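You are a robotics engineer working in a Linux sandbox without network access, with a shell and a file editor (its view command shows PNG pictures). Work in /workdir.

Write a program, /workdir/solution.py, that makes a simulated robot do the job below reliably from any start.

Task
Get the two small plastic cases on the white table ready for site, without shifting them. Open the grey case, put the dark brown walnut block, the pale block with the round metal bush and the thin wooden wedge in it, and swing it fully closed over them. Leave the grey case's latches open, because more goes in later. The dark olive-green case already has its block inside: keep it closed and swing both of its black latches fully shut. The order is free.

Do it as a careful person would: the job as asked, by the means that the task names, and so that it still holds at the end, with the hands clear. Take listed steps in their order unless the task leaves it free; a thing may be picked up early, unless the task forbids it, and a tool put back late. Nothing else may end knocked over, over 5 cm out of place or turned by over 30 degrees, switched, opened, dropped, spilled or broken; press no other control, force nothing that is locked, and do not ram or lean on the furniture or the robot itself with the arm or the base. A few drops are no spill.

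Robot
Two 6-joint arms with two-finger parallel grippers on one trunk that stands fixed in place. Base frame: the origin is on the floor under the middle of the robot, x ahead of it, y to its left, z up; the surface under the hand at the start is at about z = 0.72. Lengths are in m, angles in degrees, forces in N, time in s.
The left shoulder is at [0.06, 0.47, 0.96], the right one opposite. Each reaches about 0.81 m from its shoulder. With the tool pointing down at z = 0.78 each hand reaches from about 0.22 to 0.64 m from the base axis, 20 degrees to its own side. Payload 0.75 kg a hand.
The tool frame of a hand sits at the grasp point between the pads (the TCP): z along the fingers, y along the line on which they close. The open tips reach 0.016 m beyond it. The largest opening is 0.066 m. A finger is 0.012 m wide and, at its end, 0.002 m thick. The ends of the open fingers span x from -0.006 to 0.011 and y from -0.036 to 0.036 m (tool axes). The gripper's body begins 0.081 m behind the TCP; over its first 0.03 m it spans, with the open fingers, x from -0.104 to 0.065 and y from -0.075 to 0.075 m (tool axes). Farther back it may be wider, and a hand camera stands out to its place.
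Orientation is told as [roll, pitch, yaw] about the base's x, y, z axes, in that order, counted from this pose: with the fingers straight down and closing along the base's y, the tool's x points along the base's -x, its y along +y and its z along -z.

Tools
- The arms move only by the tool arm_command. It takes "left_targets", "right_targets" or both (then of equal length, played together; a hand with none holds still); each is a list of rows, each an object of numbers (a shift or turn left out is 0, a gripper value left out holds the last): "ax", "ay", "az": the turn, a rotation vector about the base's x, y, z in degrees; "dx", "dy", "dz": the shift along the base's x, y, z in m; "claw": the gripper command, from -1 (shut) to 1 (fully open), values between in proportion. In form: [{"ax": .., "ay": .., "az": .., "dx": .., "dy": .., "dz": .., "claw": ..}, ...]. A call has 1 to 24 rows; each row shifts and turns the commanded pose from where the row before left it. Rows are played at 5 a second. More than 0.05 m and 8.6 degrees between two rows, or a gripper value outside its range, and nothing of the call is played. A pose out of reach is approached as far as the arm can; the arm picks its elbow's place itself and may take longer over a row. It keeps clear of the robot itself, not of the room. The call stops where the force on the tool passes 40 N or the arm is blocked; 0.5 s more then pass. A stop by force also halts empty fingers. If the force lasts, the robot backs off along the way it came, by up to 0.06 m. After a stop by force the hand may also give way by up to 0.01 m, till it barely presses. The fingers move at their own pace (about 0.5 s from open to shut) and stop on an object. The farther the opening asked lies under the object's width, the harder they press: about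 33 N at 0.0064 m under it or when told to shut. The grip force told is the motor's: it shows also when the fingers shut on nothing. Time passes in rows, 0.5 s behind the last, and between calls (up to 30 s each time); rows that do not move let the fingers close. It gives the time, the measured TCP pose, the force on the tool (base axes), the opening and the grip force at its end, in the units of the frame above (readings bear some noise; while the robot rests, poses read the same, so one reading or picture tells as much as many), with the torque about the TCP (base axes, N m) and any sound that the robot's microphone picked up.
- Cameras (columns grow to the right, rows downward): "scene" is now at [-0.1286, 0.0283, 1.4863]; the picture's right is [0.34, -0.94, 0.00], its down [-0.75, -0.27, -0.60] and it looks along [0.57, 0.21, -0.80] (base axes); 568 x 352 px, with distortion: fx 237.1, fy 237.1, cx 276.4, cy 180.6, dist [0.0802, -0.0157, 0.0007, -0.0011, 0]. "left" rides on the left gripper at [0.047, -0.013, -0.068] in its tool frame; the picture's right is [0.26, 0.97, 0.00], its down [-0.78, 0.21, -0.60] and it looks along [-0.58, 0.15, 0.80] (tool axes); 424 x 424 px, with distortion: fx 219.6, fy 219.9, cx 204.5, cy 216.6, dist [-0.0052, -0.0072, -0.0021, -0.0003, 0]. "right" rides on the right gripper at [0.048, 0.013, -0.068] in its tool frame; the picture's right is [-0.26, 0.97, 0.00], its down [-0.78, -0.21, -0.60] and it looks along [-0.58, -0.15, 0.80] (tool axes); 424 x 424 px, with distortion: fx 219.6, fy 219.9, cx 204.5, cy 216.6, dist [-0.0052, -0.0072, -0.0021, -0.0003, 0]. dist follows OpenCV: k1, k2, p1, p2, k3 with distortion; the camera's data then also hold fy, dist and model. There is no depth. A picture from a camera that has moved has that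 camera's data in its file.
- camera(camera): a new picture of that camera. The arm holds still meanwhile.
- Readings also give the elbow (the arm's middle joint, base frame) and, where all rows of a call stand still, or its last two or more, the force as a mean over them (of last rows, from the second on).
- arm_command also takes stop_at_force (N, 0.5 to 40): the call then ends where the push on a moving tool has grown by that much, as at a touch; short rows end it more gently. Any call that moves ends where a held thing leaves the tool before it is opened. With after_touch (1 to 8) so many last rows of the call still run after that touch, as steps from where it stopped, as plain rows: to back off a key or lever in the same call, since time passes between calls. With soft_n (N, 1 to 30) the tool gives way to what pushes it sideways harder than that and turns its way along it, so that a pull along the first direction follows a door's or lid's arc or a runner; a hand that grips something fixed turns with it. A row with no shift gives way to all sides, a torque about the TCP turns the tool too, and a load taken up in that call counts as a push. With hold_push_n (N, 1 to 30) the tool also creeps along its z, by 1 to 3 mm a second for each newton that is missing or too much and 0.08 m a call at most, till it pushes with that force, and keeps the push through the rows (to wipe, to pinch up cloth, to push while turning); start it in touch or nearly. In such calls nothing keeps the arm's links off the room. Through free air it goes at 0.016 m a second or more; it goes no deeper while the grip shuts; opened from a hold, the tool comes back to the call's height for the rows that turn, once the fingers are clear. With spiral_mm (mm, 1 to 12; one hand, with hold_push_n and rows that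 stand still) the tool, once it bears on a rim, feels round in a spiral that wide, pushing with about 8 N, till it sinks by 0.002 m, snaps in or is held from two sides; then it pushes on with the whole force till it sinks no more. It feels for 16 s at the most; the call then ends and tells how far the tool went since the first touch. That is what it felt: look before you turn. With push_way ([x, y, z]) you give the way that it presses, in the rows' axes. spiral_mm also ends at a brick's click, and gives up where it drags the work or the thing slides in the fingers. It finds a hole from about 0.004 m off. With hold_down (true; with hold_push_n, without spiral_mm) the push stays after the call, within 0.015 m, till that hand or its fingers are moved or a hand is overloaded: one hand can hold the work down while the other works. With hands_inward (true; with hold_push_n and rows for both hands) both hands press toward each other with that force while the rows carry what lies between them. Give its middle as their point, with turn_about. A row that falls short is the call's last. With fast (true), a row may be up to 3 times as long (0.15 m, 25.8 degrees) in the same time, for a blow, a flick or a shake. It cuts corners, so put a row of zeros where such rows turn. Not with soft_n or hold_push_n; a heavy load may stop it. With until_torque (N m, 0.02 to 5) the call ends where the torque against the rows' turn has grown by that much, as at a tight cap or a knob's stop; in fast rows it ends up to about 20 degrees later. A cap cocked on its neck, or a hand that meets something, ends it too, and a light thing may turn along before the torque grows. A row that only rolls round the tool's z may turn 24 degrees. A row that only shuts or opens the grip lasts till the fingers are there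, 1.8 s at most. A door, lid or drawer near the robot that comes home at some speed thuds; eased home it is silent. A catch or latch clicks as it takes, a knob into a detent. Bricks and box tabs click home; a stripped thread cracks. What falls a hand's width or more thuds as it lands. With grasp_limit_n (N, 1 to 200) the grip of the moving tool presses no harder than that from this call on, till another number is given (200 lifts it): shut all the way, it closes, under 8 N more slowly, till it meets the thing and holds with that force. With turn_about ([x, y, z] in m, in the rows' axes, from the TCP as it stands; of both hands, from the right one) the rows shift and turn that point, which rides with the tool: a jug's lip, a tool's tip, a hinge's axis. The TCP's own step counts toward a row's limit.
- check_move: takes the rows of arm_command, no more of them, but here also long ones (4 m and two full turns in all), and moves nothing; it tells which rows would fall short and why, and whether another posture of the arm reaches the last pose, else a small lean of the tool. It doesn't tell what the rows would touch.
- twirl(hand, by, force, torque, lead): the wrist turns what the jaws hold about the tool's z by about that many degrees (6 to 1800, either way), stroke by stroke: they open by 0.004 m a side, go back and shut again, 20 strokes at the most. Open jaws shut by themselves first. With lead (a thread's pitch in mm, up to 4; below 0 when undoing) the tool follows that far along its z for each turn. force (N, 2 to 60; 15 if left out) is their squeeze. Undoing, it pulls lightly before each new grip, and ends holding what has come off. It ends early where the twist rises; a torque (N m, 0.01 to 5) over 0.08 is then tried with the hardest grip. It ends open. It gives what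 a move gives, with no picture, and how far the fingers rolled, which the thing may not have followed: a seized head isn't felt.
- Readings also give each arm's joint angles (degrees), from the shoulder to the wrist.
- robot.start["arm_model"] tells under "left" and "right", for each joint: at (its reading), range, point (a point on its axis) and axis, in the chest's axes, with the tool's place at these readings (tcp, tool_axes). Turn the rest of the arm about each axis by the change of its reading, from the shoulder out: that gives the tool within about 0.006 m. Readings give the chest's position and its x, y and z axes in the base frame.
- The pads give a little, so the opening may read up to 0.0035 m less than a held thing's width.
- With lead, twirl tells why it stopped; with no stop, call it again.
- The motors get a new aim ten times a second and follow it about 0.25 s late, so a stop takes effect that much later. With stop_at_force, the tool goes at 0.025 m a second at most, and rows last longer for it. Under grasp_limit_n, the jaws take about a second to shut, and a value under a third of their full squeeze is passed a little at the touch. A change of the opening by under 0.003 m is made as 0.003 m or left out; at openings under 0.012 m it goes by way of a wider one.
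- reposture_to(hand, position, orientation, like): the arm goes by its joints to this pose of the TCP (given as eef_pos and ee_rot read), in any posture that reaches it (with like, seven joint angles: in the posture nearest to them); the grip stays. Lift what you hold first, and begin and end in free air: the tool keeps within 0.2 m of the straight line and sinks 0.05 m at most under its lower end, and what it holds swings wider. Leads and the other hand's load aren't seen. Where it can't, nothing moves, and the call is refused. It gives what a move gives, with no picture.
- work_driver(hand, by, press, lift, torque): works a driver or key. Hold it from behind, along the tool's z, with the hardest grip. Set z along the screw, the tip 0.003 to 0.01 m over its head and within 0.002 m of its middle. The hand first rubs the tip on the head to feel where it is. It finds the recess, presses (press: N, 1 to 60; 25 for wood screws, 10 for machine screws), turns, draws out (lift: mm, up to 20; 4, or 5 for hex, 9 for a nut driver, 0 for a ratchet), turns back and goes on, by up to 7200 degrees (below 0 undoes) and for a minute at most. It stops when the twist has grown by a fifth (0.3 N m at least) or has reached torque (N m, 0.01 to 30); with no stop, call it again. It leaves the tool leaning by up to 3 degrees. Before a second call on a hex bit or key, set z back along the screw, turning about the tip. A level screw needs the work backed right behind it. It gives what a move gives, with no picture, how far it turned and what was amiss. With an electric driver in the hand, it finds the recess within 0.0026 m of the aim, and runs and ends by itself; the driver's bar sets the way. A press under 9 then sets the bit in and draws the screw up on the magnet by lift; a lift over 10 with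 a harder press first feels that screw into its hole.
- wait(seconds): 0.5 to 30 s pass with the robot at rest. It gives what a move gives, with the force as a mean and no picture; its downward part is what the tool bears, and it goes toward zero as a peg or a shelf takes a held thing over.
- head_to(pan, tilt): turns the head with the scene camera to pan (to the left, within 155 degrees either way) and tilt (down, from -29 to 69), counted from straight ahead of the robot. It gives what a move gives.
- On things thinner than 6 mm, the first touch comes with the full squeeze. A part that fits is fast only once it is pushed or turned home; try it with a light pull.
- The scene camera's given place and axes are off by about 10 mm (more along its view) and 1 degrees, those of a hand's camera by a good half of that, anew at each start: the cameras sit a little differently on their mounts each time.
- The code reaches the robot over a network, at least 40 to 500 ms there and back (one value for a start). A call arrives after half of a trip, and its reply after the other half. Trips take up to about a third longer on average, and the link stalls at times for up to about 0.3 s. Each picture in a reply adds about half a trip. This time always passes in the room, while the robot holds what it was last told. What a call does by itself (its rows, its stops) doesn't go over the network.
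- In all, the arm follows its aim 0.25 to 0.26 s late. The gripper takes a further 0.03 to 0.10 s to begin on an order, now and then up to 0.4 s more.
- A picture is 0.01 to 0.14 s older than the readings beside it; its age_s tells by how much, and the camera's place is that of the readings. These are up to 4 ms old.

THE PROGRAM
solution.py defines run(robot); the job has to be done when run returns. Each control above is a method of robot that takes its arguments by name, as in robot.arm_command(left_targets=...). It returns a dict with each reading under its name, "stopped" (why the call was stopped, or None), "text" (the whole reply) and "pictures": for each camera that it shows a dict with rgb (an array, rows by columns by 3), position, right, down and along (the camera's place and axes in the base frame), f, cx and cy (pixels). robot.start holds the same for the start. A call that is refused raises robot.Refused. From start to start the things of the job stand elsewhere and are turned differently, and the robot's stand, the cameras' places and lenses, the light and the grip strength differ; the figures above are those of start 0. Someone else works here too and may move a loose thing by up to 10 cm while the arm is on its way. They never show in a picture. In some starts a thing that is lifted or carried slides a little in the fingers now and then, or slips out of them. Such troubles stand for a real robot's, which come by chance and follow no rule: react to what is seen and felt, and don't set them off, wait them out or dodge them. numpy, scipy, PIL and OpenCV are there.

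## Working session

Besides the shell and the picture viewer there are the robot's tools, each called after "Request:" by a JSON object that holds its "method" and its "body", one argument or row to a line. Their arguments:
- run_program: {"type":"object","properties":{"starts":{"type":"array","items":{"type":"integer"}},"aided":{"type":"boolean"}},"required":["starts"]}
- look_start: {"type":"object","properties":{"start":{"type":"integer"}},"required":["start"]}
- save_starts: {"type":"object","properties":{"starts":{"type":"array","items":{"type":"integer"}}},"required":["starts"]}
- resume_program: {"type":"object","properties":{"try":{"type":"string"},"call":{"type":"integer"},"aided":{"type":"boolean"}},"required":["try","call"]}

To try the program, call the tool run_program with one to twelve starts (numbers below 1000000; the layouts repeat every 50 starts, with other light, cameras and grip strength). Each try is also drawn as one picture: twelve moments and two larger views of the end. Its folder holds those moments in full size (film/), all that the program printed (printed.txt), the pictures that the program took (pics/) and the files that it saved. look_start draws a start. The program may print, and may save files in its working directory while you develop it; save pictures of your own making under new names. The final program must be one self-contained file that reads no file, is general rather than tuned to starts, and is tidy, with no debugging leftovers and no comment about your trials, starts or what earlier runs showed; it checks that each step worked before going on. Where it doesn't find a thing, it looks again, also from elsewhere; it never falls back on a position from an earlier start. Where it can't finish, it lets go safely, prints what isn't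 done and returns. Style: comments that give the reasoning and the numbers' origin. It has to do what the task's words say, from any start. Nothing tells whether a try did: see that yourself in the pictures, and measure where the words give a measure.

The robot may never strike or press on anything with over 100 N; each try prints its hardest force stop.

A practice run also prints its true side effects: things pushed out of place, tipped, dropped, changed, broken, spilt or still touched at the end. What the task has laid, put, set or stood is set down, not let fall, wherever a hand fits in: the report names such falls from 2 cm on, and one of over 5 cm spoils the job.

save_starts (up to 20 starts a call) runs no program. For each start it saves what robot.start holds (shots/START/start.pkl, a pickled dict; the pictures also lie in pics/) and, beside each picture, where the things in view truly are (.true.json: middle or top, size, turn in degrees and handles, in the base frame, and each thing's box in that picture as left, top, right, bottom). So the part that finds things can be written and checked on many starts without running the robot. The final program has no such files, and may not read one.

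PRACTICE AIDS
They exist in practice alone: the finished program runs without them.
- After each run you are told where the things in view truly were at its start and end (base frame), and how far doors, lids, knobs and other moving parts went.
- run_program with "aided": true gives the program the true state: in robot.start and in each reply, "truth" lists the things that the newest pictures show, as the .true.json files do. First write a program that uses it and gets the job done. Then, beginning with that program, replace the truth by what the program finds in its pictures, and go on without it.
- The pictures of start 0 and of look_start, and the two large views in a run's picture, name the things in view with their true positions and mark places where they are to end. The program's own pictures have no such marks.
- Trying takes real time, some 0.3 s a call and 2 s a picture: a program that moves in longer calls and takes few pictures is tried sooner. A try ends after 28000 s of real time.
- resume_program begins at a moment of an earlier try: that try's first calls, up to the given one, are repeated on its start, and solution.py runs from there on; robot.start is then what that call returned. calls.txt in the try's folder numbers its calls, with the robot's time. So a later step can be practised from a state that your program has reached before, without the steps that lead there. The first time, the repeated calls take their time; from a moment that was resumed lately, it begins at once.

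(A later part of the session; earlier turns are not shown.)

View /workdir/dev/m2.png

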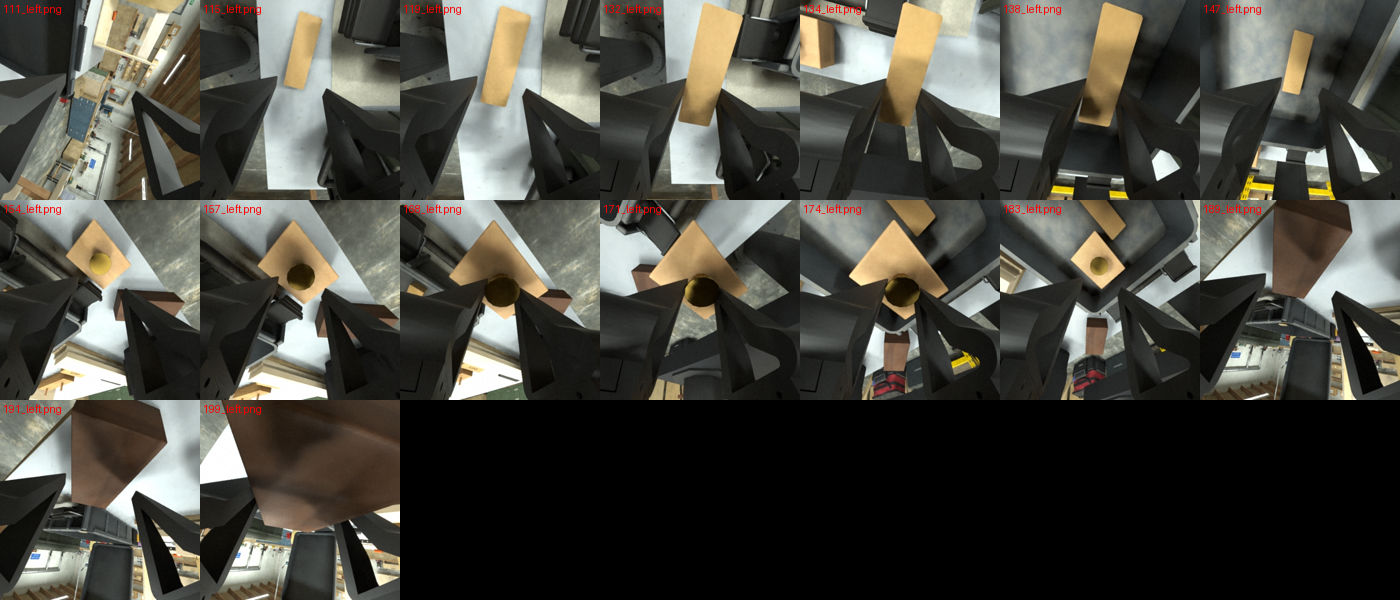

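View /workdir/runs/058_start4043/film.png

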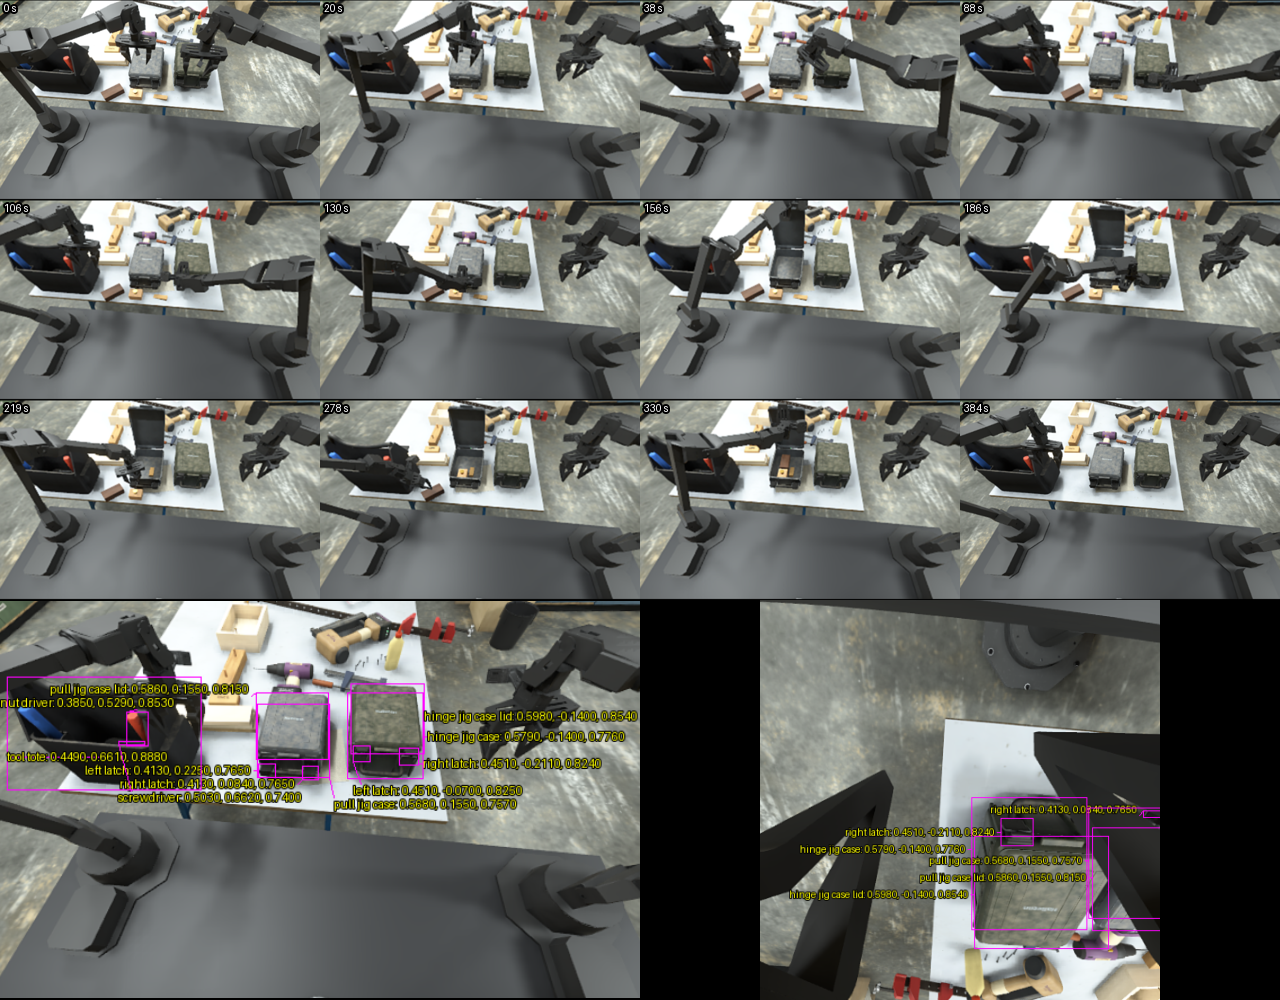

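View /workdir/dev/m3.png

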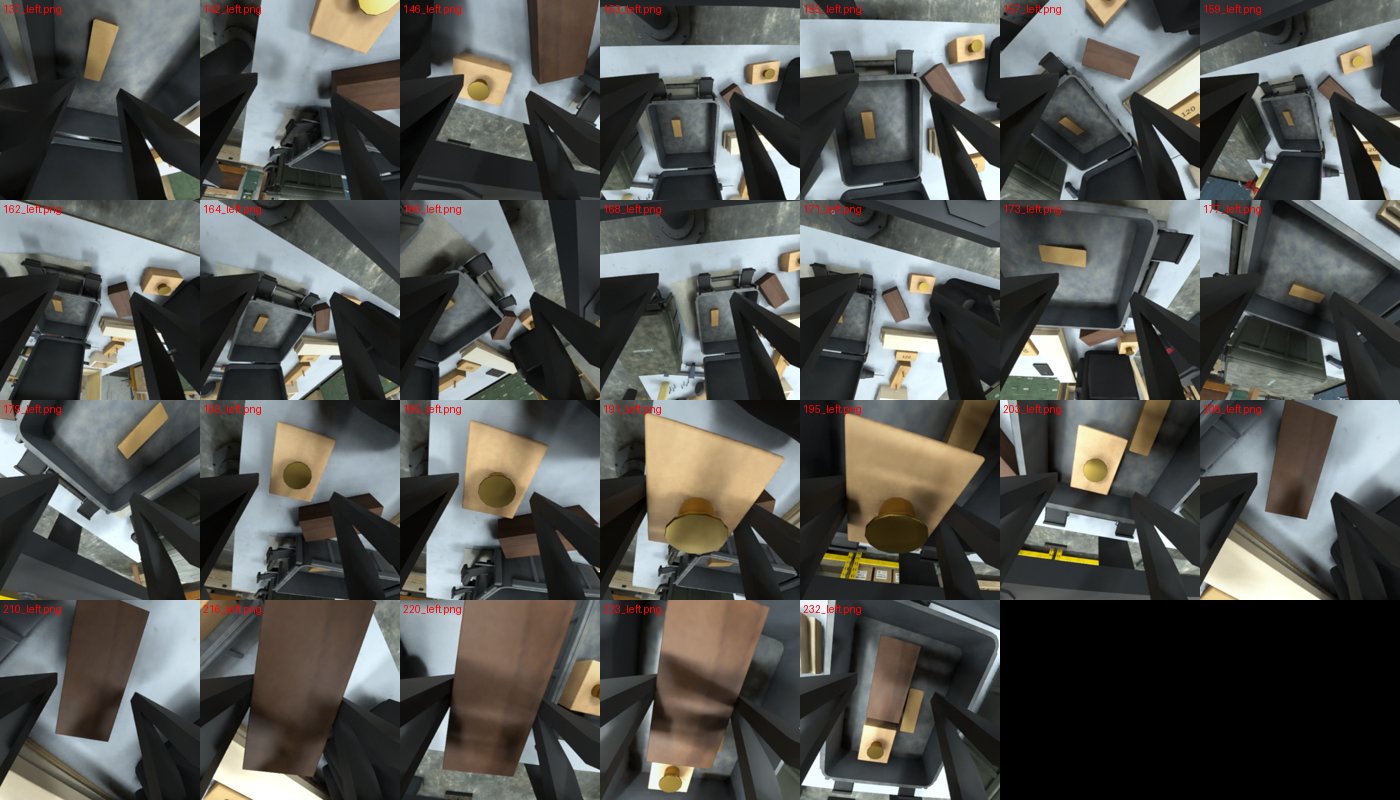

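View /workdir/dev/m4.png

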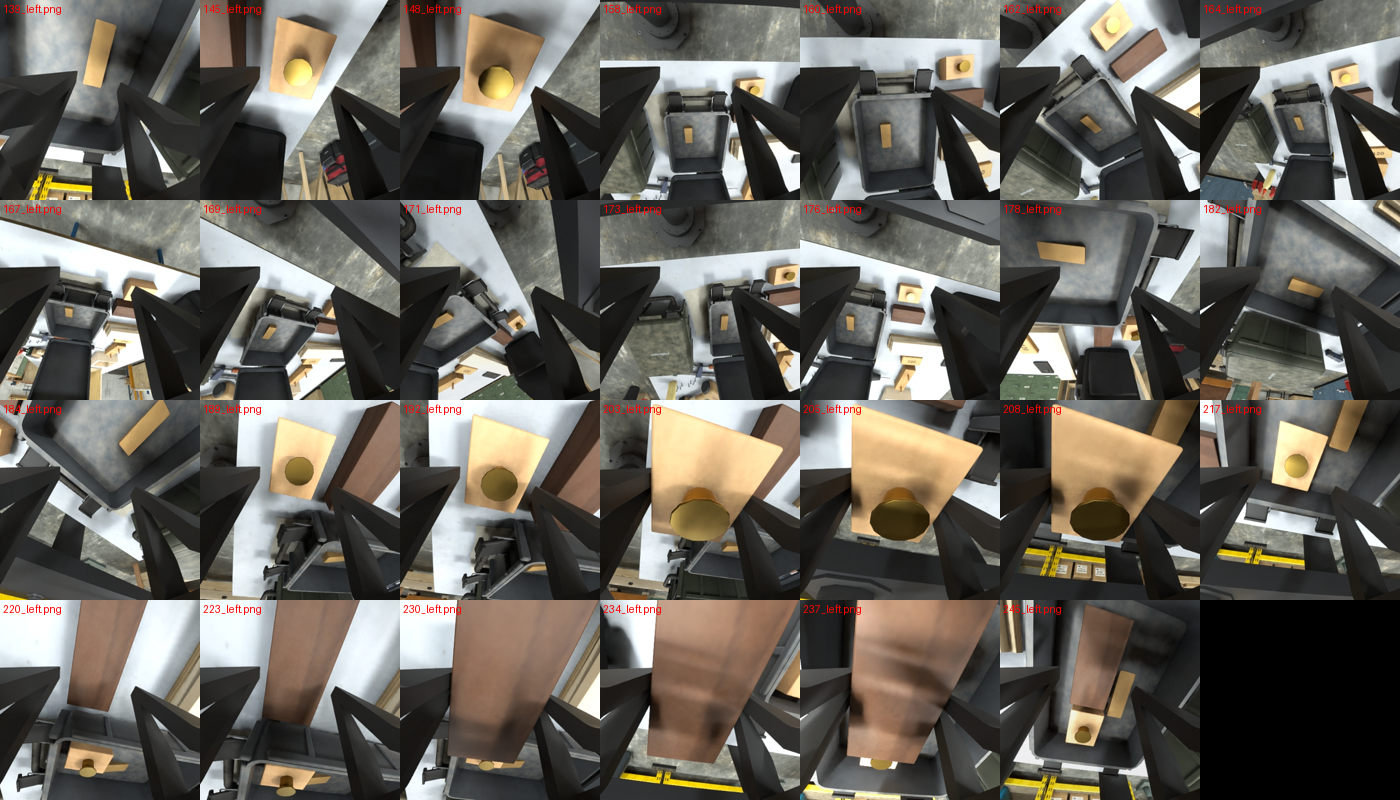

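```bash
cd /workdir && ls runs/058_start4031; grep -n "" runs/058_start4031/calls.txt | sed -n 118,142p | cut -c1-330; sed -n 255,300p solution.py; sed -n 1645,1700p solution.py
```

```text
calls.txt
film
film.png
pics
printed.txt
solution.py
118:118 205.3 s arm_command
119:119 208.2 s arm_command
120:120 209.3 s arm_command
121:121 209.4 s camera
122:122 211.6 s arm_command
123:123 211.7 s camera
124:124 213.9 s arm_command
125:125 215.0 s arm_command
126:126 216.1 s arm_command
127:127 217.2 s arm_command
128:128 218.4 s arm_command
129:129 219.7 s arm_command
130:130 222.2 s arm_command
131:131 227.5 s arm_command
132:132 227.6 s camera
133:133 230.4 s arm_command
134:134 230.7 s camera
135:135 234.1 s arm_command
136:136 234.2 s camera
137:137 236.9 s arm_command
138:138 237.1 s camera
139:139 241.7 s arm_command
140:140 241.8 s camera
141:141 245.5 s arm_command
142:142 245.7 s camera

    def go(self, *poses, **options):
        """A move that nothing is meant to stop. With the elbow stretched, friction alone can; then it goes on."""
        for _ in range(3):
            stopped = self.move(*poses, **options)
            if not stopped:
                return
            if "force" not in stopped or self.q[2] > np.radians(60):
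                break
            poses = poses[np.argmin([apart(pose, self.pose) for pose in poses]):]
        raise Trouble(f"the {self.side} arm was stopped: {stopped}")

    def reach(self, pose, within=0.001, **options):
        """Move through free air until the tool is that near the pose; within may differ by the tool's axes."""
        for _ in range(5):
            self.go(pose, **options)
            if np.all(np.abs((self.pose[0] - pose[0]) @ pose[1]) < within):
                return

    def feel(self, pose, pace, lag=0.006):
        """A short move; says whether it arrived or something held it back.

        The joints give about 0.5 mm for each newton, so a touch shows as a lag and a force together.
        Either alone may be friction.
        """
        way, learnt = unit(pose[0] - self.pose[0]), (self.sag.copy(), self.slack.copy())
        for _ in range(3):
            self.go(pose, pace=pace)
            if (pose[0] - self.pose[0]) @ way < lag:
                return True
            if way @ self.reply[self.side + "_wrist_force"] < -7:
                break
        self.sag, self.slack = learnt
        return False

    def way(self, *poses):
        """Close-set poses and joint angles on straight lines through far ones, or None if out of reach.

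        The tool turns as it would if the joints went evenly, so it goes round the way that they allow.
        """
        way = [(self.pose, self.q + self.offsets)]
        for pose in poses:
            (first, start), goal = way[-1], self.solve(pose)
            if goal is None:
                return None
            count = int(max(np.linalg.norm(pose[0] - first[0]) / 0.029, np.abs(goal - start).max() / 0.08)) + 1

    def holds(self, grasp):
        """The pads give a little, so the opening reads up to 3.5 mm less than the width."""
        return grasp.width - 0.005 < self.left.gap < grasp.width + 0.003

    def go_down(self, piece, grasp):
        """Take the fingers down beside a piece, feeling for what may be in their way. Returns the tool's pose.

        Open jaws need to be exact only along their own line; needless corrections would shake up the
        joints' play. The first step is short, so that a tip which lands on the piece presses lightly.
        """
        arm, tool = self.left, joined(piece.pose, grasp.hold)
        arm.reach(backed(tool, grasp.depth + 0.004), (0.002, 0.0007, 0.002) if grasp.width else 0.0008, pace=0.006)
        if not (arm.feel(backed(tool, grasp.depth - 0.006), 0.006, 0.0035) and arm.feel(tool, 0.006)):
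            raise Trouble(f"a finger has met something beside the {piece.name}")
        return tool

    def pick(self, piece, grasp):
        """Go down round the piece and grip it."""
        arm = self.left
        self.go_down(piece, grasp)
        arm.grip(0)
        if not self.holds(grasp):
            raise Trouble(f"the {piece.name} is not between the fingers as it should be")
        grasp.hold = joined(inverted(piece.pose), arm.pose)

    def lift(self, piece, grasp):
        """Take the held piece out from under what overhangs it, and up."""
        arm, tool = self.left, self.left.pose
        if grasp.shift[:2].any():
            arm.go(raised(tool, grasp.shift[2]), (tool[0] + grasp.shift, tool[1]), pace=0.005)
        arm.go((tool[0] + grasp.shift + (CARRY - grasp.shift[2]) * UP, tool[1]), pace=0.015)
        self.refit_hold(piece, grasp)

    def refit_hold(self, piece, grasp):
        """See how the piece sits, since it can slide along the pads and swing between them; says whether it shows."""
        view = self.left.look()

        def held(state):
            return joined(joined((view.tcp, view.tool), (state[:3], about("y", state[3]))), inverted(grasp.hold))

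        fits = [fit([view], lambda state: piece.solids(held(state)), guess, [0.004, 0.001, 0.004, 4], (), piece.colour)
                for guess in itertools.product((0, -0.012, 0.012), (0,), (0, 0.012), (0, -14, 14))]
        state, strength = max(fits, key=lambda found: found[1] + 0.03 * (found is fits[0]))     # a near tie: no slide
        if not self.holds(grasp):
            raise Trouble(f"the {piece.name} has slipped out")
        piece.pose = held(state)
        grasp.hold = joined(inverted(piece.pose), (view.tcp, view.tool))
        return strength > 0.8 * piece.least

    def line_up(self, piece, grasp):
        """Choose the held piece's spot (None if there is none), and turn it to suit where it was lifted.

        From over the case it would fall on the rim or on the others, so it spends little time there.
        """
        def spot_now():
```

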